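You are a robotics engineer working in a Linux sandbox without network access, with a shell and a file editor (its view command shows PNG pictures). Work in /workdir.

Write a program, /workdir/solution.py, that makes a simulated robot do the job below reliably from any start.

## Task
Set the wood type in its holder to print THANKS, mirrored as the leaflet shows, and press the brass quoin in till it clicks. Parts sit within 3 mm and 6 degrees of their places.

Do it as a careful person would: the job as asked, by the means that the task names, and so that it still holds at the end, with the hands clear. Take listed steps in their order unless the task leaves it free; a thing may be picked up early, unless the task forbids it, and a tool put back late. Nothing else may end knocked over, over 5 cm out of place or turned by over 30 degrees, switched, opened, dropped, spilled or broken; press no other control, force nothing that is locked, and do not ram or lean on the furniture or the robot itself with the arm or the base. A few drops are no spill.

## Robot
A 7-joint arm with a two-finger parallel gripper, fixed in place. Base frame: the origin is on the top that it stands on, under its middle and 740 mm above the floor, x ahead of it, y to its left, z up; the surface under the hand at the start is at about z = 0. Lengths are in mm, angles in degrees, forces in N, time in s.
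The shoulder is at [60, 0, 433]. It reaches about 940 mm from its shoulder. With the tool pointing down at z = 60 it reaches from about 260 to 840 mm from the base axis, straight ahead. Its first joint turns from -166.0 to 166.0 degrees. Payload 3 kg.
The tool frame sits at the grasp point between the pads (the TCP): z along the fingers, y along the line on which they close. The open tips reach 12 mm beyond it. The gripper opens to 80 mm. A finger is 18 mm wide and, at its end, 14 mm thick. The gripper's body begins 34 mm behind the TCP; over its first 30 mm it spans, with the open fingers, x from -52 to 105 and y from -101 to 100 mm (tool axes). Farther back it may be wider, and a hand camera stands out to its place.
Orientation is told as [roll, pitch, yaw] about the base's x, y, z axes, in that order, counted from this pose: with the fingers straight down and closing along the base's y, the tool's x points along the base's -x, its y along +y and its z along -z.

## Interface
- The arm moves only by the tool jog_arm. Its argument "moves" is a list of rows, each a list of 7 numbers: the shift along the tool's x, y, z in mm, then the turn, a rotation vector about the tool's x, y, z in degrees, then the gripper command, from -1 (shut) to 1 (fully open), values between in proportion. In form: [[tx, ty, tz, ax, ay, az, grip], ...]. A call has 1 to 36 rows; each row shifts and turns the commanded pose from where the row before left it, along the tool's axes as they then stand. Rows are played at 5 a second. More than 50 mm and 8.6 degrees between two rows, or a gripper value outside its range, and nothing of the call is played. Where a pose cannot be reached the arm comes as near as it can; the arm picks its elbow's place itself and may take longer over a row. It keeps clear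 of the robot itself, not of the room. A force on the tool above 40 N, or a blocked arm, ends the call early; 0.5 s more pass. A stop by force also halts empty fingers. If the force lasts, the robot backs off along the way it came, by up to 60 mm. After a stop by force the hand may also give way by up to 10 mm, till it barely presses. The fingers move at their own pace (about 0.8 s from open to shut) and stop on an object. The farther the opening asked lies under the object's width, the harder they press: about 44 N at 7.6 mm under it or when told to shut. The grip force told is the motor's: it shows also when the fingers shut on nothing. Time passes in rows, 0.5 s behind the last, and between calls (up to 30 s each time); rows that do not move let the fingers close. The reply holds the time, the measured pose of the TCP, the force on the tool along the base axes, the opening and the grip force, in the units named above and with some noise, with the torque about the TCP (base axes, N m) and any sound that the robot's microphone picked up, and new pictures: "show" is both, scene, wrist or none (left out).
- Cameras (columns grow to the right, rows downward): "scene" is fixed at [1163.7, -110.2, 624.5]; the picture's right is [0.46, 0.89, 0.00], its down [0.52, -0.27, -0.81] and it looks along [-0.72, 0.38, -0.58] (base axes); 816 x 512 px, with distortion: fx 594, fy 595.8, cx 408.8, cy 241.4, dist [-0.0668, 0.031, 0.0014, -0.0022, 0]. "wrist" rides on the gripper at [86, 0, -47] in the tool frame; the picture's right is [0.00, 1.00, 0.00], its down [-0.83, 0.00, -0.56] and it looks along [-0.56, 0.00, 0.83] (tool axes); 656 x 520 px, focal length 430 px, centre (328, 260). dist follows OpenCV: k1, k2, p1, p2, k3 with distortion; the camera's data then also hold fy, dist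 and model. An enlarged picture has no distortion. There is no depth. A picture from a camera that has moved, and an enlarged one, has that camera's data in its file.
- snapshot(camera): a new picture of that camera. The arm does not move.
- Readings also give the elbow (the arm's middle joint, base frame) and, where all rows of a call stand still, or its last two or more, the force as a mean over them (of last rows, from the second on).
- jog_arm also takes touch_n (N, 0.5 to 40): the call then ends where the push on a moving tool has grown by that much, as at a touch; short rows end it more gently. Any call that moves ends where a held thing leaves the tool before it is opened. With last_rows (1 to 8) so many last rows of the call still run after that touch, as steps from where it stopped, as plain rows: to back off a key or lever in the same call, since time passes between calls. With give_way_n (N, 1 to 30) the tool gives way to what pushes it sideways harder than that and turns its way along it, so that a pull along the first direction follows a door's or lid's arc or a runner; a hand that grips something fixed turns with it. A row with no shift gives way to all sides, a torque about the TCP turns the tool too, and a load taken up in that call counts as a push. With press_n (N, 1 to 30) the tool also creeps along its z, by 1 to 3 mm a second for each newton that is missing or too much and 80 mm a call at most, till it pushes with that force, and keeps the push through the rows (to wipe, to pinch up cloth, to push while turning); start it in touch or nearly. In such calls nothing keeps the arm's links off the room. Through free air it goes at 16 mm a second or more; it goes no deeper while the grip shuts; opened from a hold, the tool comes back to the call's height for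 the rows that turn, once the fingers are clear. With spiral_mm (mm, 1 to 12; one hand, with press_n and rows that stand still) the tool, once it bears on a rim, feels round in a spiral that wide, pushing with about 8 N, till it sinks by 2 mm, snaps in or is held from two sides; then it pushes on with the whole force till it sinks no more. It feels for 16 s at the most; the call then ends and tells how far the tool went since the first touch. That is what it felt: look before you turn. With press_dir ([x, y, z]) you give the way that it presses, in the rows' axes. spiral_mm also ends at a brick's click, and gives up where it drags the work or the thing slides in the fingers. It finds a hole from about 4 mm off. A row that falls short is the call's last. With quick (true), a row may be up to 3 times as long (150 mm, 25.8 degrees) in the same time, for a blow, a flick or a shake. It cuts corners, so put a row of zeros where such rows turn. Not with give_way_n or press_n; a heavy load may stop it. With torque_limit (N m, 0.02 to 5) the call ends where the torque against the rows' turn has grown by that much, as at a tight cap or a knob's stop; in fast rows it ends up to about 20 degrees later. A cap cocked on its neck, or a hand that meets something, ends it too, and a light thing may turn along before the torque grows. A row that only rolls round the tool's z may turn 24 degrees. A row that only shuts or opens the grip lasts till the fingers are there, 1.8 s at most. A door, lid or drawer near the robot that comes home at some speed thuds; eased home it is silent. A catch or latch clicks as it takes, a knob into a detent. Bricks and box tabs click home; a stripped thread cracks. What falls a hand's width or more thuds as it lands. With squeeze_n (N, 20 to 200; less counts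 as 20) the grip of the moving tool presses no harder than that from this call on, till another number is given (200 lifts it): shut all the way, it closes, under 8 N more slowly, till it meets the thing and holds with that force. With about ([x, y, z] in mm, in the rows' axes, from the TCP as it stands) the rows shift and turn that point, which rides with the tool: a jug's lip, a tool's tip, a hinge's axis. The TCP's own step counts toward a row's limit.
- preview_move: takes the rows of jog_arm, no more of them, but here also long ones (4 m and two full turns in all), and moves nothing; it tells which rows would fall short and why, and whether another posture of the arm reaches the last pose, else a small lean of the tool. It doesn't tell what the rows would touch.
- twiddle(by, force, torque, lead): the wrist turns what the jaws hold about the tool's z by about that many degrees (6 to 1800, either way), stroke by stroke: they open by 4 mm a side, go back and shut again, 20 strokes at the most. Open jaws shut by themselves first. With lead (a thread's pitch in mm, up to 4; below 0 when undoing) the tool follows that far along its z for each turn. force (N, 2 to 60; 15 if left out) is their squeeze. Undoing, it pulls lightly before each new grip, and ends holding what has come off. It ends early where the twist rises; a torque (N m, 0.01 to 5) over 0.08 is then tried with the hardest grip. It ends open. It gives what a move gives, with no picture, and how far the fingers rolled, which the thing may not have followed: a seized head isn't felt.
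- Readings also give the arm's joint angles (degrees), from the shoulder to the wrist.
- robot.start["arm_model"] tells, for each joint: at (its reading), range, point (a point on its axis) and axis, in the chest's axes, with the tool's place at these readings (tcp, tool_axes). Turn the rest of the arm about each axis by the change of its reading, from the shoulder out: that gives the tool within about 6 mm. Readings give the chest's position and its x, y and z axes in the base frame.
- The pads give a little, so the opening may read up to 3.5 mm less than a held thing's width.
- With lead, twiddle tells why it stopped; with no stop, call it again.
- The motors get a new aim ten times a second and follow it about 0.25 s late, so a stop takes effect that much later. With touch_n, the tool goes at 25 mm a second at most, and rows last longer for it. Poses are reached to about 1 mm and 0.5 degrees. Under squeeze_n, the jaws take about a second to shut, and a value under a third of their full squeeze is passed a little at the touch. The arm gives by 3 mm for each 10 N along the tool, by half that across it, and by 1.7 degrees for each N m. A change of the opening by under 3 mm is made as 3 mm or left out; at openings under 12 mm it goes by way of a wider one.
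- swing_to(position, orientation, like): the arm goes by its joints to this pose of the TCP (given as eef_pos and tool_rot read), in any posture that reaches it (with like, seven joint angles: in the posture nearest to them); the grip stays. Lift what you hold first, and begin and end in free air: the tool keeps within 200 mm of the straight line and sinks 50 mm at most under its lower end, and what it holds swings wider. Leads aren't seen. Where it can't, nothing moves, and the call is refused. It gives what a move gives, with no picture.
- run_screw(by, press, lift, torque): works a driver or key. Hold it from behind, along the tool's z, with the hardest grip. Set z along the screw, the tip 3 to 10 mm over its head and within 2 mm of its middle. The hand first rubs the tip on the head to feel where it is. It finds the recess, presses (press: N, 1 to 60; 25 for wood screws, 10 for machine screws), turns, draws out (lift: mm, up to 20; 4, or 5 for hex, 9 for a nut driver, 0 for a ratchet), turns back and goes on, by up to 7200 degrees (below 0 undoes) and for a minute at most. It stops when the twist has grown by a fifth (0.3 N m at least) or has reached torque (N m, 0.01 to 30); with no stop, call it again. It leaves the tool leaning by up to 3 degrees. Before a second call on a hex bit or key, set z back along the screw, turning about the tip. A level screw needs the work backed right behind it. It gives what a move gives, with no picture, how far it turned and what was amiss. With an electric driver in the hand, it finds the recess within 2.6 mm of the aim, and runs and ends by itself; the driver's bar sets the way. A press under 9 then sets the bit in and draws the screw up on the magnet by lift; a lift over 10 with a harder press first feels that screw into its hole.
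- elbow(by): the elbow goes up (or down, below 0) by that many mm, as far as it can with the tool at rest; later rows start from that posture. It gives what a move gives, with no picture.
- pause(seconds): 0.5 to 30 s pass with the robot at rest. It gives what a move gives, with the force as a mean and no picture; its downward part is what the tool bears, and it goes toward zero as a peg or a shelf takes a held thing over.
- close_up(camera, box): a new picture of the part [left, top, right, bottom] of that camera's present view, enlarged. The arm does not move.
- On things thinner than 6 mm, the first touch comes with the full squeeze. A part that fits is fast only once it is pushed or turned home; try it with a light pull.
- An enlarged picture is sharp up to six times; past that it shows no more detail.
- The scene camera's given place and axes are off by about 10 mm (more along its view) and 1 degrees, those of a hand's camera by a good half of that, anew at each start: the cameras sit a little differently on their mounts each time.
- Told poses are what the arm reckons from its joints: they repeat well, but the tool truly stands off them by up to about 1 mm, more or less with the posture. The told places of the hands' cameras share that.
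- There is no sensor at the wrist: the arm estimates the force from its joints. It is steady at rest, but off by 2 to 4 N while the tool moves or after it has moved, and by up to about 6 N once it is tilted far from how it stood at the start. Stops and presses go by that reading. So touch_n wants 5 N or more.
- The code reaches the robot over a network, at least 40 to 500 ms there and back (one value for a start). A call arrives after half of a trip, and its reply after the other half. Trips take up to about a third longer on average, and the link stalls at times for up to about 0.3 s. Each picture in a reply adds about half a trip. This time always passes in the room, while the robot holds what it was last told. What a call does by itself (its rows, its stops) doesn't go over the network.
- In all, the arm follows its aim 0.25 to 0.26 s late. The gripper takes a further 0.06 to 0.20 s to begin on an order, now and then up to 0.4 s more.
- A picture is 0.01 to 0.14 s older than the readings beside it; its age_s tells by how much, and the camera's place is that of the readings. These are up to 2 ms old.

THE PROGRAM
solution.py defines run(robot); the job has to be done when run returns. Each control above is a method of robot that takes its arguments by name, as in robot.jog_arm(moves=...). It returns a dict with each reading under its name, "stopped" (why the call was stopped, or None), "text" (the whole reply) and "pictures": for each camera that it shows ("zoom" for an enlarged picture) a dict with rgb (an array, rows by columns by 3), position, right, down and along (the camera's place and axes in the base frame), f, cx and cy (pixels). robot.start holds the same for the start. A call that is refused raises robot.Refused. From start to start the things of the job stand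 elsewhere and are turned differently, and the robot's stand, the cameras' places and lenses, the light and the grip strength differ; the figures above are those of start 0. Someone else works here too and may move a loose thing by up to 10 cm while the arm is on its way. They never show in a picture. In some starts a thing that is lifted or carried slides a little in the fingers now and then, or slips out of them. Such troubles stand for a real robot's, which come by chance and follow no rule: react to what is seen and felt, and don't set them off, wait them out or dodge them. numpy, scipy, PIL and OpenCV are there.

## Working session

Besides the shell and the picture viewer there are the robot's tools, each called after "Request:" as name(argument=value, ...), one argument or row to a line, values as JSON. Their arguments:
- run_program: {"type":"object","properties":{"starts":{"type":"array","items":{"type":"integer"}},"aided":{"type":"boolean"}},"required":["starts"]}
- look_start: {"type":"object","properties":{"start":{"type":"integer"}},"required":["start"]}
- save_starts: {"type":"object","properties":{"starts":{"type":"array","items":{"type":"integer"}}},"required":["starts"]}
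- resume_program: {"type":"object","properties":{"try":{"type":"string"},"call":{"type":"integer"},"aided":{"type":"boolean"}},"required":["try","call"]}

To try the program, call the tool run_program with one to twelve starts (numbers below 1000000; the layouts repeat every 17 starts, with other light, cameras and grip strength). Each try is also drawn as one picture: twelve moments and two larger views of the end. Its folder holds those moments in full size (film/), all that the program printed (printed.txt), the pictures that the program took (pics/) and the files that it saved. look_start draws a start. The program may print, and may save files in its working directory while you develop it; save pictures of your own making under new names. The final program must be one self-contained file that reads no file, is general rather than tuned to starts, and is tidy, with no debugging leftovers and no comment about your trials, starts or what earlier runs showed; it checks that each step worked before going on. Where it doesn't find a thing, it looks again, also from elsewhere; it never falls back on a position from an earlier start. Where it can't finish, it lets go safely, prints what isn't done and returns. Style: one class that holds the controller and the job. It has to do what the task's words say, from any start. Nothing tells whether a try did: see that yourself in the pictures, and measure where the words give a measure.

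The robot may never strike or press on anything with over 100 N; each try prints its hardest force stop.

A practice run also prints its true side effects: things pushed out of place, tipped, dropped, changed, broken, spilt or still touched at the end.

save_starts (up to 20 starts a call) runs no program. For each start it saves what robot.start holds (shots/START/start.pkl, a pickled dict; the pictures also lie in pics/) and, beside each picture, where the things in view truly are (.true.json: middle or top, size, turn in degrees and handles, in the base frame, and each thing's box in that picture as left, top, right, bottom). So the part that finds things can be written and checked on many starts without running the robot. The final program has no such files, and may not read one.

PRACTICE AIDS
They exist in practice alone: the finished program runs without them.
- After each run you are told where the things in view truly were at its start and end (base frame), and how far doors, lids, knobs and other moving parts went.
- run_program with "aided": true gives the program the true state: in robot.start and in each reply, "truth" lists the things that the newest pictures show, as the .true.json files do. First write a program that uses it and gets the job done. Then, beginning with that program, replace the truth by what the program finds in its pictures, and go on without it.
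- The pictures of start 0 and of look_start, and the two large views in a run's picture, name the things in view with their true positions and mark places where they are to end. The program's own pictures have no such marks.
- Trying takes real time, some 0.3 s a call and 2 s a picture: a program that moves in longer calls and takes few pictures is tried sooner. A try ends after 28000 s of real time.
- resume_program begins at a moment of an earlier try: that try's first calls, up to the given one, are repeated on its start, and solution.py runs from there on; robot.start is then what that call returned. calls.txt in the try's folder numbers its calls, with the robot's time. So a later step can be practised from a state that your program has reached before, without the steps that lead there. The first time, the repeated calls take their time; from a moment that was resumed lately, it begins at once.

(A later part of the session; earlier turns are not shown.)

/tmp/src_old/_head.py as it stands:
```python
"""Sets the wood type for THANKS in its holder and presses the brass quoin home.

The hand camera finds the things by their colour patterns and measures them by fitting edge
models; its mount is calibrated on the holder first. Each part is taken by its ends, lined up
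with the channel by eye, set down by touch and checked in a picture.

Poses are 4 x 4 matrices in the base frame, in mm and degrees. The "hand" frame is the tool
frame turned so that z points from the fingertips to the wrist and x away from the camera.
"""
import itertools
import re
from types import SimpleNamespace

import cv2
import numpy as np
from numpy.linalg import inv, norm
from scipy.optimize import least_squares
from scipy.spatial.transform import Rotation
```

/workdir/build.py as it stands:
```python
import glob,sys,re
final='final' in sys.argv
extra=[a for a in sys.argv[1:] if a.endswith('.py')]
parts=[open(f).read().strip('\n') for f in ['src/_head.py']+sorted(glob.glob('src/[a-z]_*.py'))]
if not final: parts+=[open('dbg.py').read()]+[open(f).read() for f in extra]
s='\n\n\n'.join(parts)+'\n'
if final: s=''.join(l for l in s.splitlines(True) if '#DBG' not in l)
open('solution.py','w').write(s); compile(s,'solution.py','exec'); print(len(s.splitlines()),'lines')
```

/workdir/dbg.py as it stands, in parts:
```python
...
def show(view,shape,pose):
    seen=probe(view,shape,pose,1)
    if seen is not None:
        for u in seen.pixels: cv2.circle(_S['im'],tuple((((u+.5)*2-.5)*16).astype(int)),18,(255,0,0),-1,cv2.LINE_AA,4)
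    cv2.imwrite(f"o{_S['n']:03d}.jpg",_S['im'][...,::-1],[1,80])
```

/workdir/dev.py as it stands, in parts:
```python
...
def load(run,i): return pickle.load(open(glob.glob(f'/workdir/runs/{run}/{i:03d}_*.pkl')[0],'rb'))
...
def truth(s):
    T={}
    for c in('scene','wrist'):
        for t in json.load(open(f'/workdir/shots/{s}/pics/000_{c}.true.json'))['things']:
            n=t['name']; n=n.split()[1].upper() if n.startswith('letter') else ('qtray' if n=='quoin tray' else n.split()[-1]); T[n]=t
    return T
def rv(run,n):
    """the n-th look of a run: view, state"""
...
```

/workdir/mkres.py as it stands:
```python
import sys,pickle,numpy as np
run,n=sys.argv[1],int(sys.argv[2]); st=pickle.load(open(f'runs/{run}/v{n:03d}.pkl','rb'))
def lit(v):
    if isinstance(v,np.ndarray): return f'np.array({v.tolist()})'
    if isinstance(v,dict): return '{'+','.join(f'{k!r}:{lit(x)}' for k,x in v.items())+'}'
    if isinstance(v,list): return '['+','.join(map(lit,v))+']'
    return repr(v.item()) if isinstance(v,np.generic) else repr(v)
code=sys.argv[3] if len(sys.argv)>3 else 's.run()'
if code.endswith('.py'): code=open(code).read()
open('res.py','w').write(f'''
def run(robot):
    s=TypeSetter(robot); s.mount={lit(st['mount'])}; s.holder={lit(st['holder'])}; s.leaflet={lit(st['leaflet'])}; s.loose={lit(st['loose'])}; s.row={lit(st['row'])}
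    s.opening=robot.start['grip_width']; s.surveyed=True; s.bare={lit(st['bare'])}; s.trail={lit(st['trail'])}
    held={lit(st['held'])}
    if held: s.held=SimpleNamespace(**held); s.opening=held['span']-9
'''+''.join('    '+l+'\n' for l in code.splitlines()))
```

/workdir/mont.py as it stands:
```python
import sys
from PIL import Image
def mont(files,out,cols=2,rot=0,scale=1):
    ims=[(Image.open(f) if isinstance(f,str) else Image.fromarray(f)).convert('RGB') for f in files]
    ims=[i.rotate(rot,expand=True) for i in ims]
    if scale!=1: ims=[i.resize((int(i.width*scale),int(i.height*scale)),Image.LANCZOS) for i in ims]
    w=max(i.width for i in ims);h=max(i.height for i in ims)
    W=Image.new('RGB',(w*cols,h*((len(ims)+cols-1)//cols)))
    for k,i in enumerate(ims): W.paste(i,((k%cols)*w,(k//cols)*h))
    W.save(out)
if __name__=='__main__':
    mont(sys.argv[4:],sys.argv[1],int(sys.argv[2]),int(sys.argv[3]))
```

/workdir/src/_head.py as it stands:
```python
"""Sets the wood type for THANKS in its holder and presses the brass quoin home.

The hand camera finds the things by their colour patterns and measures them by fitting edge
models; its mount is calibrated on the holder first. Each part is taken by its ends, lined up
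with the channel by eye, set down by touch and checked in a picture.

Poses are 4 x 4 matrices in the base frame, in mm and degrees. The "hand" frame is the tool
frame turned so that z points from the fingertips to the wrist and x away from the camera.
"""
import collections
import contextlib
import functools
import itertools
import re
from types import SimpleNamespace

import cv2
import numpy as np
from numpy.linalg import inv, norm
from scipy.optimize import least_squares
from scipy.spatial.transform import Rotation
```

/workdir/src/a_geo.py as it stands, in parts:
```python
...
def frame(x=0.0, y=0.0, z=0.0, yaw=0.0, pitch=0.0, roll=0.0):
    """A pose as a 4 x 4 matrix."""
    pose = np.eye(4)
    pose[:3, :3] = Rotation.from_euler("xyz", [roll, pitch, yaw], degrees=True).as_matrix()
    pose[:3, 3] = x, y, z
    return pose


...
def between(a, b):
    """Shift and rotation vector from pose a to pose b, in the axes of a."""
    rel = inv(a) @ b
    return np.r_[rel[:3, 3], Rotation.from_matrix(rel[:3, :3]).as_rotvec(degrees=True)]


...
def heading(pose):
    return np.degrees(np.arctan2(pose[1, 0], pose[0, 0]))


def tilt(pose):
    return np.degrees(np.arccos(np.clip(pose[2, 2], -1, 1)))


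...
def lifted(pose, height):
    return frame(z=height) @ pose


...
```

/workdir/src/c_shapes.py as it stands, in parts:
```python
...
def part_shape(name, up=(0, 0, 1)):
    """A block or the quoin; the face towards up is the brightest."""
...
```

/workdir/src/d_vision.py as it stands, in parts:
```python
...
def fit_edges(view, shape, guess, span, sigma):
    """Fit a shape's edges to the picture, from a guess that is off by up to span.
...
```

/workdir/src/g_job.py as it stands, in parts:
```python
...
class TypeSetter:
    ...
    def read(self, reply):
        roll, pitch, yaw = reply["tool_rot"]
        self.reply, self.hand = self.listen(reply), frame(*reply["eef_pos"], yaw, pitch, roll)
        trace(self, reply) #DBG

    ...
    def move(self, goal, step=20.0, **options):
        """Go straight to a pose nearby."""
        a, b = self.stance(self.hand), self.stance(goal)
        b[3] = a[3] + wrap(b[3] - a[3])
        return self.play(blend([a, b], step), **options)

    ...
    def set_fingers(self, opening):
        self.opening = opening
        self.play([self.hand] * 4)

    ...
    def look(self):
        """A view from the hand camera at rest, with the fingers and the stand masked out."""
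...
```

```bash
cd /workdir && cat > tt.py <<'E'
from dev import *
import os
for s in sorted(map(int,os.listdir('shots'))):
    T=truth(s); st=pickle.load(open(f'shots/{s}/start.pkl','rb'))
    print(s,{k:(v.get('middle') or v.get('top'))[2] for k,v in T.items() if k in('T','holder','qtray')},st['chest position'],st['chest axes'][2],st['eef_pos'])
print(T['holder'])
E
python3 tt.py
```

```text
Traceback (most recent call last):
  File "/workdir/tt.py", line 5, in <module>
    print(s,{k:(v.get('middle') or v.get('top'))[2] for k,v in T.items() if k in('T','holder','qtray')},st['chest position'],st['chest axes'][2],st['eef_pos'])
               ~~~~~~~~~~~~~~~~~~~~~~~~~~~~~~~~~^^^
TypeError: 'NoneType' object is not subscriptable
```

```bash
cd /workdir && cat > tt.py <<'E'
from dev import *
import os
print(truth(103)['holder'])
for s in sorted(map(int,os.listdir('shots'))):
    T=truth(s); st=pickle.load(open(f'shots/{s}/start.pkl','rb'))
    print(s,{k:[x[2] for kk,x in v.items() if kk.startswith(('mid','top','size'))] for k,v in T.items() if k in('T','holder','qtray')},st['chest position'],st['eef_pos'])
E
python3 tt.py
```

```text
{'name': 'iron type holder', 'centre': [509.0, -169.0, 11.0], 'size': [211.0, 84.0, 21.0], 'yaw': -102.0, 'tilt': 0, 'foot_top_z': [0.0, 21.0], 'box': [0, 156, 64, 259]}
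0 {'holder': [21.0], 'T': [23.0]} [0.1, 0.1, 433.1] [438.7, 325.5, 348.3]
1 {'holder': [21.0], 'T': [23.0]} [-0.0, -0.1, 433.1] [280.1, -319.4, 347.5]
2 {'holder': [21.0], 'T': [23.0], 'qtray': [16.0]} [-0.0, 0.0, 433.1] [407.1, -263.6, 303.1]
3 {'holder': [21.0], 'T': [23.0]} [0.1, 0.1, 433.1] [394.7, 394.2, 330.6]
4 {'holder': [21.0], 'T': [23.0]} [0.1, -0.1, 432.9] [258.9, 410.4, 321.1]
5 {'holder': [21.0], 'T': [23.0]} [-0.0, 0.0, 433.0] [342.9, 436.8, 305.6]
6 {'holder': [21.0], 'T': [23.0], 'qtray': [16.0]} [-0.0, 0.1, 432.8] [502.4, 247.3, 258.2]
7 {'holder': [21.0], 'T': [23.0]} [0.0, 0.1, 433.0] [461.5, 151.3, 300.4]
8 {'holder': [21.0], 'T': [23.0]} [0.0, 0.2, 433.1] [470.5, 116.3, 342.4]
9 {'holder': [21.0], 'T': [23.0], 'qtray': [16.0]} [0.1, 0.1, 433.0] [154.8, 416.1, 291.3]
10 {'holder': [21.0], 'T': [23.0], 'qtray': [16.0]} [0.1, 0.0, 433.1] [496.0, 259.5, 275.9]
11 {'holder': [21.0], 'T': [23.0], 'qtray': [16.0]} [0.0, -0.0, 433.0] [473.9, 104.3, 305.2]
12 {'holder': [21.0], 'T': [23.0], 'qtray': [16.0]} [-0.0, 0.1, 433.0] [353.3, -420.4, 267.8]
13 {'holder': [21.0], 'T': [23.0], 'qtray': [16.0]} [0.1, 0.0, 433.0] [479.1, -170.5, 278.1]
14 {'holder': [21.0], 'T': [23.0], 'qtray': [16.0]} [-0.2, -0.0, 432.9] [503.8, -50.4, 329.7]
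15 {'holder': [21.0], 'T': [23.0]} [0.2, -0.1, 433.0] [448.0, 11.7, 343.4]
16 {'holder': [21.0], 'T': [23.0]} [0.1, 0.1, 433.1] [467.8, 128.4, 330.5]
22 {'holder': [21.0], 'T': [23.0], 'qtray': [16.0]} [-0.1, -0.0, 433.2] [464.8, 116.8, 341.8]
26 {'holder': [21.0], 'T': [23.0], 'qtray': [16.0]} [0.1, 0.0, 433.0] [440.4, 345.4, 341.2]
31 {'holder': [21.0], 'T': [23.0], 'qtray': [16.0]} [0.1, 0.1, 433.1] [553.6, 82.0, 250.2]
103 {'holder': [21.0], 'T': [23.0]} [0.1, 0.0, 433.1] [460.6, 152.5, 258.6]
106 {'holder': [21.0], 'T': [23.0], 'qtray': [16.0]} [0.1, -0.1, 433.1] [456.3, 172.5, 324.2]
108 {'holder': [21.0], 'T': [23.0], 'qtray': [16.0]} [0.1, 0.2, 433.0] [439.6, 346.7, 319.1]
109 {'holder': [21.0], 'T': [23.0]} [0.1, -0.0, 432.8] [456.5, 146.3, 261.6]
1000 {'holder': [21.0], 'T': [23.0], 'qtray': [16.0]} [0.0, 0.1, 433.0] [468.8, 40.1, 315.7]
```

```bash
cd /workdir && cat > tt.py <<'E'
from dev import *
import os
print({s:truth(s)['holder']['foot_top_z'][0] for s in sorted(map(int,os.listdir('shots')))})
print(truth(103)['T'])
for r in ('103','106','108','109','3','5'):
    L=open(f'runs/014_start{r}/log.txt').read().splitlines()
    print(r,[l.split('cal ')[1][:48] for l in L if ' cal ' in l][-1],'held',[l.split('[')[1][:-1] for l in L if 'held fit' in l][:1], 'depth',[l.split('[')[1].split()[2] for l in L if 'depth' in l][:8],'hoverz',[l.split('<')[1].split()[2] for l in L if 'hover' in l][:7])
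E
python3 tt.py
```

```text
{0: 0.0, 1: 0.0, 2: 0.0, 3: 0.0, 4: 0.0, 5: 0.0, 6: 0.0, 7: 0.0, 8: 0.0, 9: 0.0, 10: 0.0, 11: 0.0, 12: 0.0, 13: 0.0, 14: 0.0, 15: 0.0, 16: 0.0, 22: 0.0, 26: 0.0, 31: 0.0, 103: 0.0, 106: 0.0, 108: 0.0, 109: 0.0, 1000: 0.0}
{'name': 'letter t block', 'centre': [331.0, -75.0, 18.0], 'size': [25.0, 42.0, 23.0], 'yaw': -13.0, 'tilt': 0, 'foot_top_z': [6.0, 29.0]}
103 0.90 1.63 [3.3 0.5 -17.1 0.2 0.0 0.0] <508.3 -16 held ['-1.3 -0.1 3.4 -0.0 -0.6 0.0'] depth [] hoverz ['6.1', '0.3', '0.5', '0.1', '0.0', '-0.2', '1.0']
106 0.91 0.76 [-3.5 -0.8 -2.3 -0.0 0.2 0.2] <467.3 3 held ['-0.7 -0.4 -0.9 -0.0 1.7 0.0'] depth ['1.1'] hoverz ['6.6', '6.4']
108 0.81 0.85 [5.4 -8.4 -4.4 -0.4 -0.3 -0.2] <511.7  held ['1.3 -0.4 0.5 -0.0 -0.9 -0.0'] depth ['0.5', '-0.2', '0.3', '-0.8', '0.6', '-0.3', '2.8'] hoverz ['6.3', '7.1', '6.7', '5.8', '6.5', '6.6', '7.4']
109 0.86 2.24 [3.6 -1.3 12.4 0.5 -0.2 -0.4] <597.2 - held ['0.2 -0.8 -0.5 0.0 -1.1 0.0'] depth ['7.5', '0.9', '1.4', '1.9', '1.4'] hoverz ['6.0', '12.3', '6.0', '12.5', '12.6']
3 0.90 0.57 [-1.5 3.6 -8.7 0.2 -0.5 0.2] <455.1 30 held ['0.2 -0.2 -0.3 -0.0 -1.1 -0.0'] depth ['1.0', '-0.4', '1.2', '0.6'] hoverz ['6.6', '6.3', '6.5', '6.6', '0.3', '6.5']
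5 0.93 1.10 [-0.6 3.5 11.6 -0.7 -0.3 -0.0] <538.8  held ['0.1 -0.2 -0.7 0.0 -1.3 0.0'] depth ['1.0', '0.7', '-0.1', '7.3', '0.9', '-0.0', '1.0', '2.5'] hoverz ['6.3', '6.4', '6.4', '5.9', '0.3', '6.4', '0.0']
```

```bash
cd /workdir && grep -n . runs/014_start103/calls.txt | sed -n 38,62p | cut -c1-110; cat > x.py <<'E'
def tr(r): return [(t['centre'],t['yaw'],t['tilt'],t['foot_top_z']) for t in r.get('truth',[]) if t['name'].startswith('letter t')]
g=s.loose['T']; base=None
def meas(tag,guess):
    v=s.look(); f=fit_edges(v,part_shape('T'),guess,(6,6,6,0,0,6),(5,5,5,1,1,5)); show(v,part_shape('T'),f.pose)
    r=s.robot.snapshot(camera='wrist')
    print(tag,'hand',s.hand[:3,3].round(1),'fit %.2f'%f.support,f.count,f.pose[:3,3].round(1),round(tilt(f.pose),1),tr(r)); return f.pose
g=meas('hover',g); pick=frame(*g[:2,3],6,heading(g))@frame(z=22.5)
for h in (150,100,70,48,30,15,0):
    s.move(lifted(pick,h)); meas(h,g)
s.set_fingers(33); meas('shut',g); inh=inv(s.hand)@g
s.move(lifted(s.hand,48)); meas('up',s.hand@inh)
s.move(lifted(s.hand,-44))
E
python3 mkres.py 014_start103 7 x.py; python3 - <<'E'
s=open('/workdir/res.py').read()
import pickle
st=pickle.load(open('/workdir/runs/014_start103/v006.pkl','rb'))
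s=s.replace("    def tr(r)","    s.loose['T']=np.array(%r)\n    def tr(r)"%st['loose']['T'].tolist())
open('/workdir/res.py','w').write(s)
E
python3 build.py res.py
```

```text
38:38 63.2 s preview_move
39:39 66.5 s jog_arm
40:40 67.6 s pause
41:41 67.8 s snapshot
42:42 68.9 s preview_move
43:43 69.0 s preview_move
44:44 70.7 s jog_arm
45:45 71.8 s jog_arm
46:46 73.0 s jog_arm
47:47 75.2 s jog_arm
48:48 76.9 s jog_arm
49:49 78.1 s jog_arm
50:50 79.3 s jog_arm
51:51 79.5 s preview_move
52:52 81.3 s jog_arm
53:53 82.5 s pause
54:54 82.6 s snapshot
55:55 83.8 s preview_move
56:56 85.4 s jog_arm
57:57 86.6 s pause
58:58 86.7 s snapshot
59:59 90.3 s preview_move
60:60 90.4 s preview_move
61:61 97.1 s jog_arm
62:62 98.1 s jog_arm
1342 lines
```

```bash
cd /workdir && sed -n 26,38p runs/014_start103/calls.txt
```

```text
26 47.8 s snapshot
27 49.7 s preview_move
28 49.8 s preview_move
29 53.9 s jog_arm
30 55.1 s jog_arm
31 56.2 s pause
32 56.3 s snapshot
33 57.8 s jog_arm
34 59.6 s jog_arm
35 61.5 s jog_arm
36 62.9 s jog_arm
37 63.1 s preview_move
38 63.2 s preview_move
```

Request:
resume_program(
  try="014_start103",
  call=32,
  aided=true,
)

```text
start 103: the program ran to its end; ended at 89 s after 40 calls; force stops 0; side effects: wt t is still touched; picture: runs/016_start103/film.png
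truly, at the start (base frame, mm): iron type holder middle [509.0, -169.0, 11.0], turned -102.0 degrees; letter t block middle [331.0, -75.0, 18.0], turned -13.0 degrees; letter h block middle [623.0, -407.0, 18.0], turned -31.0 degrees; letter a block middle [360.0, 5.0, 18.0], turned -24.0 degrees; letter n block middle [290.0, 31.0, 18.0], turned -14.0 degrees; letter k block middle [676.0, -337.0, 18.0], turned -38.0 degrees; letter s block middle [703.0, -459.0, 18.0], turned -36.0 degrees; brass quoin middle [680.0, -408.0, 17.0], turned -33.0 degrees; wood type leaflet middle [698.0, -15.0, 133.0], turned -40.0 degrees; wood type tray middle [312.0, -23.0, 8.0], turned -18.0 degrees; letter e block middle [262.0, -49.0, 18.0], turned -21.0 degrees
truly, at the end (base frame, mm): iron type holder middle [509.0, -169.0, 11.0], turned -102.0 degrees; letter t block middle [332.0, -75.0, 22.0], turned -13.0 degrees; letter h block middle [623.0, -407.0, 18.0], turned -31.0 degrees; letter a block middle [360.0, 5.0, 18.0], turned -24.0 degrees; letter n block middle [290.0, 31.0, 18.0], turned -14.0 degrees; letter k block middle [676.0, -337.0, 18.0], turned -38.0 degrees; letter s block middle [703.0, -459.0, 18.0], turned -36.0 degrees; brass quoin middle [680.0, -408.0, 17.0], turned -33.0 degrees; wood type tray middle [312.0, -23.0, 8.0], turned -18.0 degrees; letter e block middle [262.0, -49.0, 18.0], turned -21.0 degrees; wood type leaflet middle [698.0, -15.0, 133.0], turned -40.0 degrees
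hover hand [332.2 -77.6  73.6] fit 1.00 160 [330.6 -75.1   6.3] 0.3 [([331.0, -75.0, 18.0], -13.0, 0, [6.0, 29.0])]
150 hand [330.3 -75.6 178.7] fit 0.99 165 [330.6 -75.6   6.1] 0.4 [([331.0, -75.0, 18.0], -13.0, 0, [6.0, 29.0])]
100 hand [330.4 -74.9 129.1] fit 1.00 160 [330.9 -75.5   6.1] 0.6 [([331.0, -75.0, 18.0], -13.0, 0, [6.0, 29.0])]
70 hand [331.4 -75.   97.6] fit 0.99 160 [330.9 -75.1   6.1] 0.6 [([331.0, -75.0, 18.0], -13.0, 0, [6.0, 29.0])]
48 hand [330.2 -75.2  77. ] fit 1.00 160 [330.9 -75.2   6. ] 0.6 [([331.0, -75.0, 18.0], -13.0, 0, [6.0, 29.0])]
30 hand [330.3 -75.   58.4] fit 1.00 161 [330.5 -75.    6.3] 0.6 [([331.0, -75.0, 18.0], -13.0, 0, [6.0, 29.0])]
15 hand [330.5 -75.6  43.4] fit 0.89 161 [330.6 -75.1   6. ] 0.9 [([331.0, -75.0, 18.0], -13.0, 0, [6.0, 29.0])]
0 hand [330.5 -74.8  28.8] fit 0.94 161 [330.7 -74.9   6.3] 0.6 [([331.0, -75.0, 18.0], -13.0, 0, [6.0, 29.0])]
shut hand [330.6 -74.8  28.7] fit 0.85 107 [330.5 -74.8   6.7] 0.3 [([331.0, -75.0, 18.0], -13.0, 0, [6.0, 29.0])]
up hand [330.4 -74.3  76. ] fit 0.78 107 [330.6 -74.6  53.8] 0.5 [([331.0, -74.0, 65.0], -13.0, 0, [54.0, 77.0])]
```

```bash
cd /workdir && cat > tt.py <<'E'
from dev import *
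ims=[]
for run,n in (('016_start103',10),('014_start103',8),('014_start103',12),('014_start103',24)):
    v,st=rv(run,n)
    ims.append(cv2.resize(np.clip((v.rgb-12)*1.6,0,255).astype(np.uint8)[310:520,150:480],None,fx=2.6,fy=2.6,interpolation=cv2.INTER_CUBIC))
    for y in range(0,546,52): ims[-1][y,::6]=(0,255,0)
cv2.imwrite('/tmp/a.png',np.vstack([np.hstack(ims[:2]),np.hstack(ims[2:])])[...,::-1])
E
python3 tt.py
```

```text
(no output)
```

View /tmp/a.png

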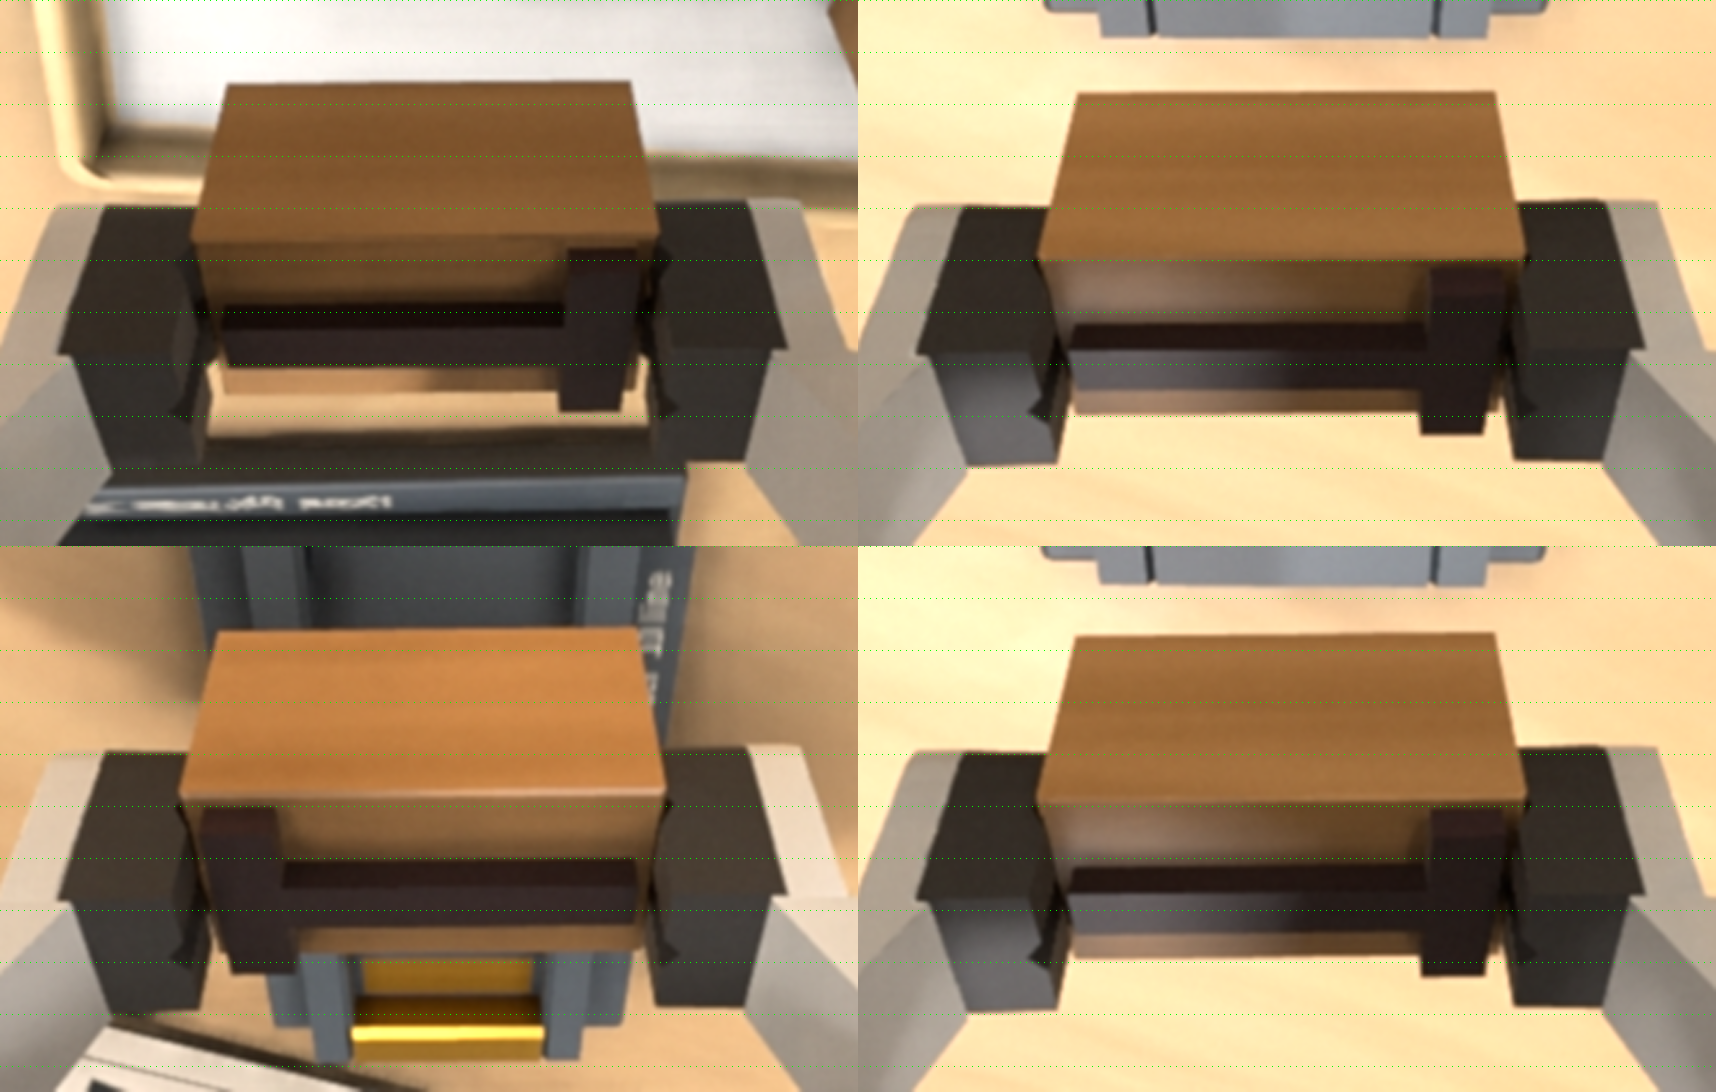

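```bash
cd /workdir && cat > x.py <<'E'
def tr(r): return [(t['centre'],t['size'],t['yaw'],t['tilt'],t['foot_top_z']) for t in r.get('truth',[]) if t['name'].startswith('letter t')]
def meas(tag):
    guess=s.hand@s.held.pose
    v=s.look(); f=fit_edges(v,part_shape('T'),guess,(6,1,6,0,6,0),(5,5,5,1,5,1)); show(v,part_shape('T'),f.pose)
    r=s.robot.snapshot(camera='wrist')
    print(tag,'hand',s.hand[:3,3].round(1),'fit %.2f'%f.support,f.count,f.pose[:3,3].round(1),round(tilt(f.pose),1),tr(r)); return f.pose
meas('there')
s.move(frame(493,-332,60,-90)); meas('table')
s.move(frame(493,-332,30,-90)); meas('low')
s.move(frame(493,-332,10,-90),1,touch_n=6); meas('touch')
E
python3 mkres.py 014_start103 8 x.py; python3 build.py res.py
```

```text
1339 lines
```

Request:
resume_program(
  try="014_start103",
  call=41,
  aided=true,
)

```text
start 103: the program ran to its end; ended at 81 s after 15 calls; force stops 0; side effects: wt t is still touched; picture: runs/017_start103/film.png
truly, at the start (base frame, mm): iron type holder middle [509.0, -169.0, 11.0], turned -102.0 degrees; letter t block middle [331.0, -75.0, 18.0], turned -13.0 degrees; letter h block middle [623.0, -407.0, 18.0], turned -31.0 degrees; letter a block middle [360.0, 5.0, 18.0], turned -24.0 degrees; letter n block middle [290.0, 31.0, 18.0], turned -14.0 degrees; letter k block middle [676.0, -337.0, 18.0], turned -38.0 degrees; letter s block middle [703.0, -459.0, 18.0], turned -36.0 degrees; brass quoin middle [680.0, -408.0, 17.0], turned -33.0 degrees; wood type leaflet middle [698.0, -15.0, 133.0], turned -40.0 degrees; wood type tray middle [312.0, -23.0, 8.0], turned -18.0 degrees; letter e block middle [262.0, -49.0, 18.0], turned -21.0 degrees
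truly, at the end (base frame, mm): iron type holder middle [509.0, -169.0, 11.0], turned -102.0 degrees; letter t block middle [494.0, -331.0, 12.0], turned -91.0 degrees; letter h block middle [623.0, -407.0, 18.0], turned -31.0 degrees; letter n block middle [290.0, 31.0, 18.0], turned -14.0 degrees; letter k block middle [676.0, -337.0, 18.0], turned -38.0 degrees; letter s block middle [703.0, -459.0, 18.0], turned -36.0 degrees; brass quoin middle [680.0, -408.0, 17.0], turned -33.0 degrees; quoin tray middle [686.0, -398.0, 8.0], turned -33.0 degrees; letter y block middle [745.0, -381.0, 18.0], turned -30.0 degrees; wood type tray middle [312.0, -23.0, 8.0], turned -18.0 degrees; letter e block middle [262.0, -49.0, 18.0], turned -21.0 degrees; wood type leaflet middle [698.0, -15.0, 133.0], turned -40.0 degrees
there hand [ 493.8 -243.7   89. ] fit 0.66 103 [ 494.1 -241.9   70.2] 0.6 [([494.0, -242.0, 82.0], [25.0, 42.0, 23.0], -102.0, 0, [70.0, 93.0])]
table hand [ 492.6 -332.2   59.3] fit 0.75 104 [ 492.5 -330.6   40. ] 1.7 [([493.0, -330.0, 52.0], [25.0, 42.0, 23.0], -91.0, 1, [40.0, 64.0])]
low hand [ 493.2 -331.9   29.9] fit 0.79 104 [ 493.  -330.4   10.9] 0.5 [([494.0, -330.0, 23.0], [25.0, 42.0, 23.0], -90.0, 0, [11.0, 34.0])]
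touch hand [ 493.1 -332.3   19.2] fit 0.80 104 [ 4.930e+02 -3.306e+02  1.000e-01] 1.2 [([494.0, -331.0, 12.0], [25.0, 42.0, 23.0], -91.0, 0, [0.0, 23.0])]
```

```bash
cd /workdir && cat > t_held.py <<'E'
from dev import *
import sys,re
for run in sys.argv[1:]:
    belief=None
    for n in sorted(int(f[-7:-4]) for f in glob.glob(f'runs/{run}/v*.pkl')):
        st=pickle.load(open(f'runs/{run}/v{n:03d}.pkl','rb'))
        if not st['held']: belief=None; continue
        if belief is None: belief=st['held']['pose']
        v,st=rv(run,n); name=st.held['name']; guess=st.hand@belief; S=part_shape(name)
        if st.hand[2,3]>110: continue
        f0=fit_edges(v,S,guess,(0,)*6,(1.5,.7,1.5,.01,1.5,.01))
        f1=fit_edges(v,S,guess,(7,0,7,0,14,0),(3,.7,3,.01,5,.01))
        print(run[-3:],n,name[0],'z%d'%st.hand[2,3],f0.count,'H0 %.2f'%f0.support,between(guess,f0.pose)[[0,1,2,4]].round(1),'H1 %.2f'%f1.support,between(guess,f1.pose)[[0,1,2,4]].round(1))
E
python3 t_held.py 014_start{3,5,106,108,109} | sed 's/  */ /g'
```

```text
rt3 8 T z93 108 H0 0.71 [ 0.2 -0.2 -0.3 -1.1] H1 0.72 [ 0.2 -0.2 -0.3 -1.1]
rt3 9 T z49 108 H0 0.92 [-0.2 -0.1 -0.4 -0.9] H1 0.90 [-0.2 -0.1 -0.4 -1. ]
rt3 12 H z92 128 H0 0.63 [ 0.2 0.1 0.3 -1.3] H1 0.91 [-0.5 0.1 0.6 0.7]
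rt3 13 H z47 126 H0 0.43 [-0.3 0.1 0.5 -1.1] H1 0.80 [-0.5 0.1 0.6 0.6]
rt3 16 A z92 118 H0 0.83 [ 0.2 -0. -0.7 -0.8] H1 0.82 [ 0.2 -0. -0.7 -0.9]
rt3 17 A z47 118 H0 0.64 [ 0.1 -0. -0.7 -0.8] H1 0.64 [ 0.1 -0. -0.7 -0.8]
rt3 20 N z95 163 H0 0.11 [-0.8 0.1 -0. 0.7] H1 0.33 [-0.6 1.2 -8.6 -9.3]
rt3 24 N z92 118 H0 0.59 [ 1.1 0. -0. -1.6] H1 0.83 [0.1 0.1 0.4 0.8]
rt3 25 N z47 118 H0 0.52 [ 0.4 0.1 0.4 -1.5] H1 0.85 [ 4. 0.1 -1.6 -1.3]
rt3 26 N z49 118 H0 0.43 [ 0.4 0.1 0.3 -1.3] H1 0.71 [0.1 0.1 0.5 0.7]
rt3 27 N z47 117 H0 0.73 [0.2 0.1 0.5 0.5] H1 0.73 [0.2 0.1 0.5 0.5]
rt5 8 T z91 110 H0 0.81 [ 0.1 -0.2 -0.7 -1.3] H1 0.81 [ 0.1 -0.2 -0.7 -1.3]
rt5 9 T z47 110 H0 0.78 [ 0.1 -0.2 -0.7 -1.3] H1 0.76 [ 0.1 -0.2 -0.7 -1.3]
rt5 12 H z91 108 H0 0.76 [-0.1 0.2 -0.1 0.4] H1 0.76 [-0.1 0.2 -0.1 0.4]
rt5 13 H z47 109 H0 0.79 [-0.2 0.2 -0.1 0.6] H1 0.79 [-0.2 0.2 -0.2 0.6]
rt5 16 A z94 89 H0 0.82 [ 0.5 -0.3 0. -1.2] H1 0.83 [ 1.2 -0. 0.2 -1.5]
rt5 17 A z49 88 H0 0.67 [ 0.4 -0.2 -0. -1.3] H1 0.67 [ 0.4 -0.2 -0. -1.3]
rt5 23 N z92 114 H0 0.71 [ 0. 0.2 -0.7 0.5] H1 0.71 [ 0. 0.2 -0.7 0.5]
rt5 24 N z48 114 H0 0.73 [-0.1 0.2 -0.6 0.6] H1 0.73 [-0.1 0.2 -0.6 0.6]
rt5 30 K z92 84 H0 0.71 [-0.5 0.2 0.2 0.2] H1 0.73 [-0.5 0.2 0.2 0.4]
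rt5 31 K z47 84 H0 0.72 [-0.6 0.2 0.2 0.7] H1 0.68 [-0.7 0.2 0.2 0.9]
rt5 35 S z92 117 H0 0.66 [ 0.6 -0.2 -0.6 -0.5] H1 0.66 [ 0.6 -0.2 -0.6 -0.5]
rt5 36 S z47 111 H0 0.43 [ 0.1 -0.4 -0.8 -2.1] H1 0.61 [ 0.7 -0.2 -0.6 -0.8]
rt5 39 q z92 64 H0 0.46 [-0.4 0.2 -0.6 -0.4] H1 0.72 [-1.4 0.4 -0.1 0.1]
rt5 40 q z47 63 H0 0.31 [-0.8 0.2 0.2 1.1] H1 0.87 [-1.3 -0. -0.2 0.1]
106 8 T z92 110 H0 0.79 [-0.7 -0.4 -0.9 1.6] H1 0.79 [-0.7 -0.4 -0.9 1.7]
106 9 T z47 110 H0 0.79 [-1. -0.4 -0.8 1.7] H1 0.79 [-1. -0.4 -0.8 1.8]
106 13 H z93 125 H0 0.77 [-0.9 -0.3 -0.5 0.4] H1 0.78 [-0.9 -0.3 -0.5 0.5]
106 14 H z47 125 H0 0.63 [-1.2 -0.3 -0.3 0.8] H1 0.62 [-1.2 -0.3 -0.3 0.9]
108 8 T z93 103 H0 0.63 [ 0.5 -0.3 0.1 0.3] H1 0.73 [ 1.3 -0.4 0.5 -0.9]
108 9 T z47 100 H0 0.80 [ 0.7 -0.3 0.3 -0.5] H1 0.78 [ 0.8 -0.3 0.4 -0.6]
108 12 H z93 102 H0 0.83 [-0.3 0.2 0.4 -1.2] H1 0.82 [-0.3 0.2 0.5 -1.3]
108 13 H z47 101 H0 0.60 [-0.4 0.2 0.5 -1.2] H1 0.56 [-5.1 0.2 0.9 6. ]
108 16 A z92 100 H0 0.73 [ 1.5 -0.2 -0.5 -1. ] H1 0.73 [ 1.6 -0.2 -0.5 -1.2]
108 17 A z48 99 H0 0.59 [ 1.6 -0.2 -0.4 -0.9] H1 0.60 [ 1.7 -0.2 -0.4 -1. ]
108 20 N z93 88 H0 0.68 [-0. 0.3 0.8 -1.4] H1 0.71 [-0.2 0.2 0.1 1.8]
108 21 N z48 88 H0 0.42 [-0.2 0.3 0.8 -1.3] H1 0.52 [-0.4 0.3 0.9 0.5]
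108 24 K z91 79 H0 0.62 [-0.3 0.5 0.2 -0.1] H1 0.62 [-0.3 0.5 0.2 -0.1]
108 25 K z48 77 H0 0.79 [-0.2 0.4 0.1 0. ] H1 0.81 [-0.2 0.4 0.1 0. ]
108 29 S z91 90 H0 0.88 [ 0.3 -0.2 0.4 -0.7] H1 0.79 [ 0.2 -0.2 0.3 -0.9]
108 30 S z47 82 H0 0.62 [ 0.4 -0.2 0.6 -0.3] H1 0.60 [ 0.5 -0.2 0.7 -0.3]
108 31 S z47 82 H0 0.60 [ 0.4 -0.2 0.6 -0.3] H1 0.60 [ 0.5 -0.2 0.6 -0.3]
108 34 q z93 67 H0 0.77 [-2. 0.1 0.3 0.2] H1 0.80 [-2.1 0. 0.4 0.1]
108 35 q z48 68 H0 0.57 [-0.4 -0. -0.4 -0.3] H1 0.50 [ 4.3 0.1 0.7 -11.2]
108 39 q z92 65 H0 0.80 [-0.7 0.1 0.5 -0.2] H1 0.80 [-0.8 0.1 0.5 -0.2]
108 40 q z47 65 H0 0.63 [ 0.1 0.3 0.1 -0.5] H1 0.49 [ 3.1 -0.3 2.6 -12.2]
108 44 q z91 68 H0 0.75 [-0.8 -0.1 -0.2 0.3] H1 0.72 [-1.4 0. 0. 3.5]
108 45 q z48 67 H0 0.63 [-0.2 0.2 -0.5 0. ] H1 0.48 [ 1.5 0.2 2.5 -11. ]
108 46 q z48 67 H0 0.61 [-0.2 0.3 -0.5 0.2] H1 0.59 [ 1.5 0.2 2.7 -11.5]
108 50 q z91 67 H0 0.75 [-1.1 -0. -0.1 0. ] H1 0.74 [-1.1 -0. -0.1 -0. ]
108 51 q z47 67 H0 0.62 [-0.2 0.3 -0.5 -0.2] H1 0.53 [ 1.3 0.2 3.2 -13. ]
108 55 q z92 64 H0 0.75 [-1.6 0. 0.8 0.4] H1 0.72 [-2.3 0. 1.1 4.1]
108 56 q z46 65 H0 0.59 [-0.4 0.2 0.3 0. ] H1 0.59 [-0.5 0.2 0.3 0.1]
108 57 q z47 65 H0 0.61 [-0.4 0.2 0.2 0.2] H1 0.46 [ 3.1 0.2 2.6 -12. ]
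108 61 q z92 67 H0 0.78 [-0.8 0. -0.5 0. ] H1 0.78 [-0.8 0. -0.5 0.1]
108 62 q z48 65 H0 0.22 [-0. 0.3 0.1 -0.1] H1 0.61 [ 0.2 0.3 -1. -0. ]
109 8 T z92 70 H0 0.90 [ 0.2 -0.8 -0.4 -1. ] H1 0.90 [ 0.2 -0.8 -0.5 -1.1]
109 9 T z46 69 H0 0.80 [ 0.3 0.3 -0.4 -1. ] H1 0.99 [ 0.1 -0.7 -0.6 -1.2]
109 10 T z46 70 H0 0.99 [ 0.1 -0.7 -0.6 -1.1] H1 0.99 [ 0.1 -0.7 -0.6 -1.2]
109 15 T z91 71 H0 0.83 [-0.1 -0.7 -0.8 -1.2] H1 0.91 [-0. -0.7 -1. -1.9]
109 16 T z47 71 H0 0.88 [ 0. -0.7 -0.7 -1. ] H1 0.94 [ 0. -0.6 -0.8 -1.5]
109 17 T z46 71 H0 0.88 [ 0. -0.7 -0.7 -1.1] H1 0.94 [ 0. -0.6 -0.8 -1.6]
109 21 H z93 84 H0 0.97 [ 0.5 -0.7 -0.4 -1.5] H1 0.92 [ 0.3 -0.6 -0.7 -2.1]
109 22 H z47 83 H0 0.63 [-0.8 -0.1 -1. -1.2] H1 0.70 [ 6.4 0.5 1. -6.7]
109 23 H z46 84 H0 0.70 [ 0.9 -0.7 -0.4 -2.1] H1 0.77 [ 5. 0.2 0.6 -5.6]
109 28 H z92 84 H0 0.87 [-0.1 0.7 -0.6 1.8] H1 0.84 [-0.2 0.7 -0.7 2. ]
109 29 H z48 84 H0 0.62 [-0.3 0.7 -0.5 1.5] H1 0.67 [-5.9 -0.4 0.6 7.1]
109 30 H z47 85 H0 0.73 [ 2.9 -0.3 -1.3 -0.9] H1 0.66 [-7.4 -0.6 1.2 7.8]
109 35 H z92 84 H0 0.80 [-1. 0.7 -0.5 1.6] H1 0.80 [-1. 0.7 -0.6 2. ]
109 36 H z47 85 H0 0.55 [ 0.4 0.1 -0.9 0.6] H1 0.71 [-5.9 -0.3 0.6 6.2]
109 37 H z47 85 H0 0.55 [ 0.4 0.2 -0.9 0.6] H1 0.62 [-7.1 -0. 1.2 6.2]
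```

```bash
cd /workdir && grep -n -B9 -A3 'not in the fingers' runs/014_start3/log.txt | cut -c1-140; cat > tt.py <<'E'
from dev import *
ims=[]
for run,n in (('014_start3',31),('014_start103',10),('014_start106',5)):
    v,st=rv(run,n)
    w=cv2.applyColorMap(np.clip((v.tones[...,1]+0.2)*170,0,255).astype(np.uint8),cv2.COLORMAP_TURBO)[...,::-1]
    ims.append(np.vstack([np.clip(v.rgb-12,0,255).astype(np.uint8),w]))
cv2.imwrite('/tmp/a.png',np.hstack(ims)[...,::-1])
E
python3 tt.py
```

```text
221-      . 240.9 [642.0, 319.1, 76.3] [0.0, -0.1, -161.9] F[0.1, -0.9, 0.0] w58.0 g0.1 q[-1, 60, 33, 93, -45, 42, -144]
222-      . 242.1 [641.9, 319.4, 76.5] [0.0, -0.1, -162.0] F[-0.1, -0.9, 0.2] w58.0 g0.0 q[-1, 60, 33, 93, -45, 42, -144]
223-242s p29   hover fit 0.91 185 [0.5 0.6 0.1 -0.0 -0.0 -0.2] <642.5 320.6 6.5 y18.0> 0.05
224-      . 243.8 [643.0, 322.0, 48.7] [0.0, -0.1, -162.0] F[0.3, 0.1, 0.8] w58.0 g0.0 q[1, 63, 31, 90, -46, 40, -144]
225-      . 245.4 [642.1, 321.0, 29.0] [0.0, -0.1, -162.0] F[1.9, 0.7, 1.0] w58.0 g0.0 q[2, 66, 30, 88, -46, 39, -144]
226-245s p29   at pick [0.3 -0.5 0.0 0.0 -0.1 0.0]
227-      . 247.1 [642.1, 321.0, 29.1] [0.0, -0.1, -162.0] F[2.0, 0.6, 1.3] w41.3 g24.1 q[2, 66, 30, 88, -46, 39, -144]
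228-      . 248.4 [642.3, 320.3, 76.7] [0.0, -0.1, -162.0] F[0.8, -0.2, -0.3] w33.0 g0.0 q[0, 60, 33, 93, -45, 42, -144]
229-248s p29    ! stopped in row 4: the held thing left the tool; the commanded pose is now the measured one  F [0.8, -0.2, -0.3] w 33.00
230:248s p29 SETBACK the K is not in the fingers any more
231-      . 250.9 [413.8, 295.2, 154.9] [-0.1, 33.8, -162.0] F[1.4, 0.4, -0.5] w80.1 g0.0 q[12, 22, 24, 141, -132, 22, -38]
232-      . 252.0 [413.7, 295.2, 154.8] [-0.1, 33.8, -162.0] F[1.1, 0.1, 0.1] w80.1 g0.0 q[12, 22, 24, 141, -132, 22, -38]
233-252s p30   holder 0.79 <455.2 308.6 0.0 y-78.8>
```

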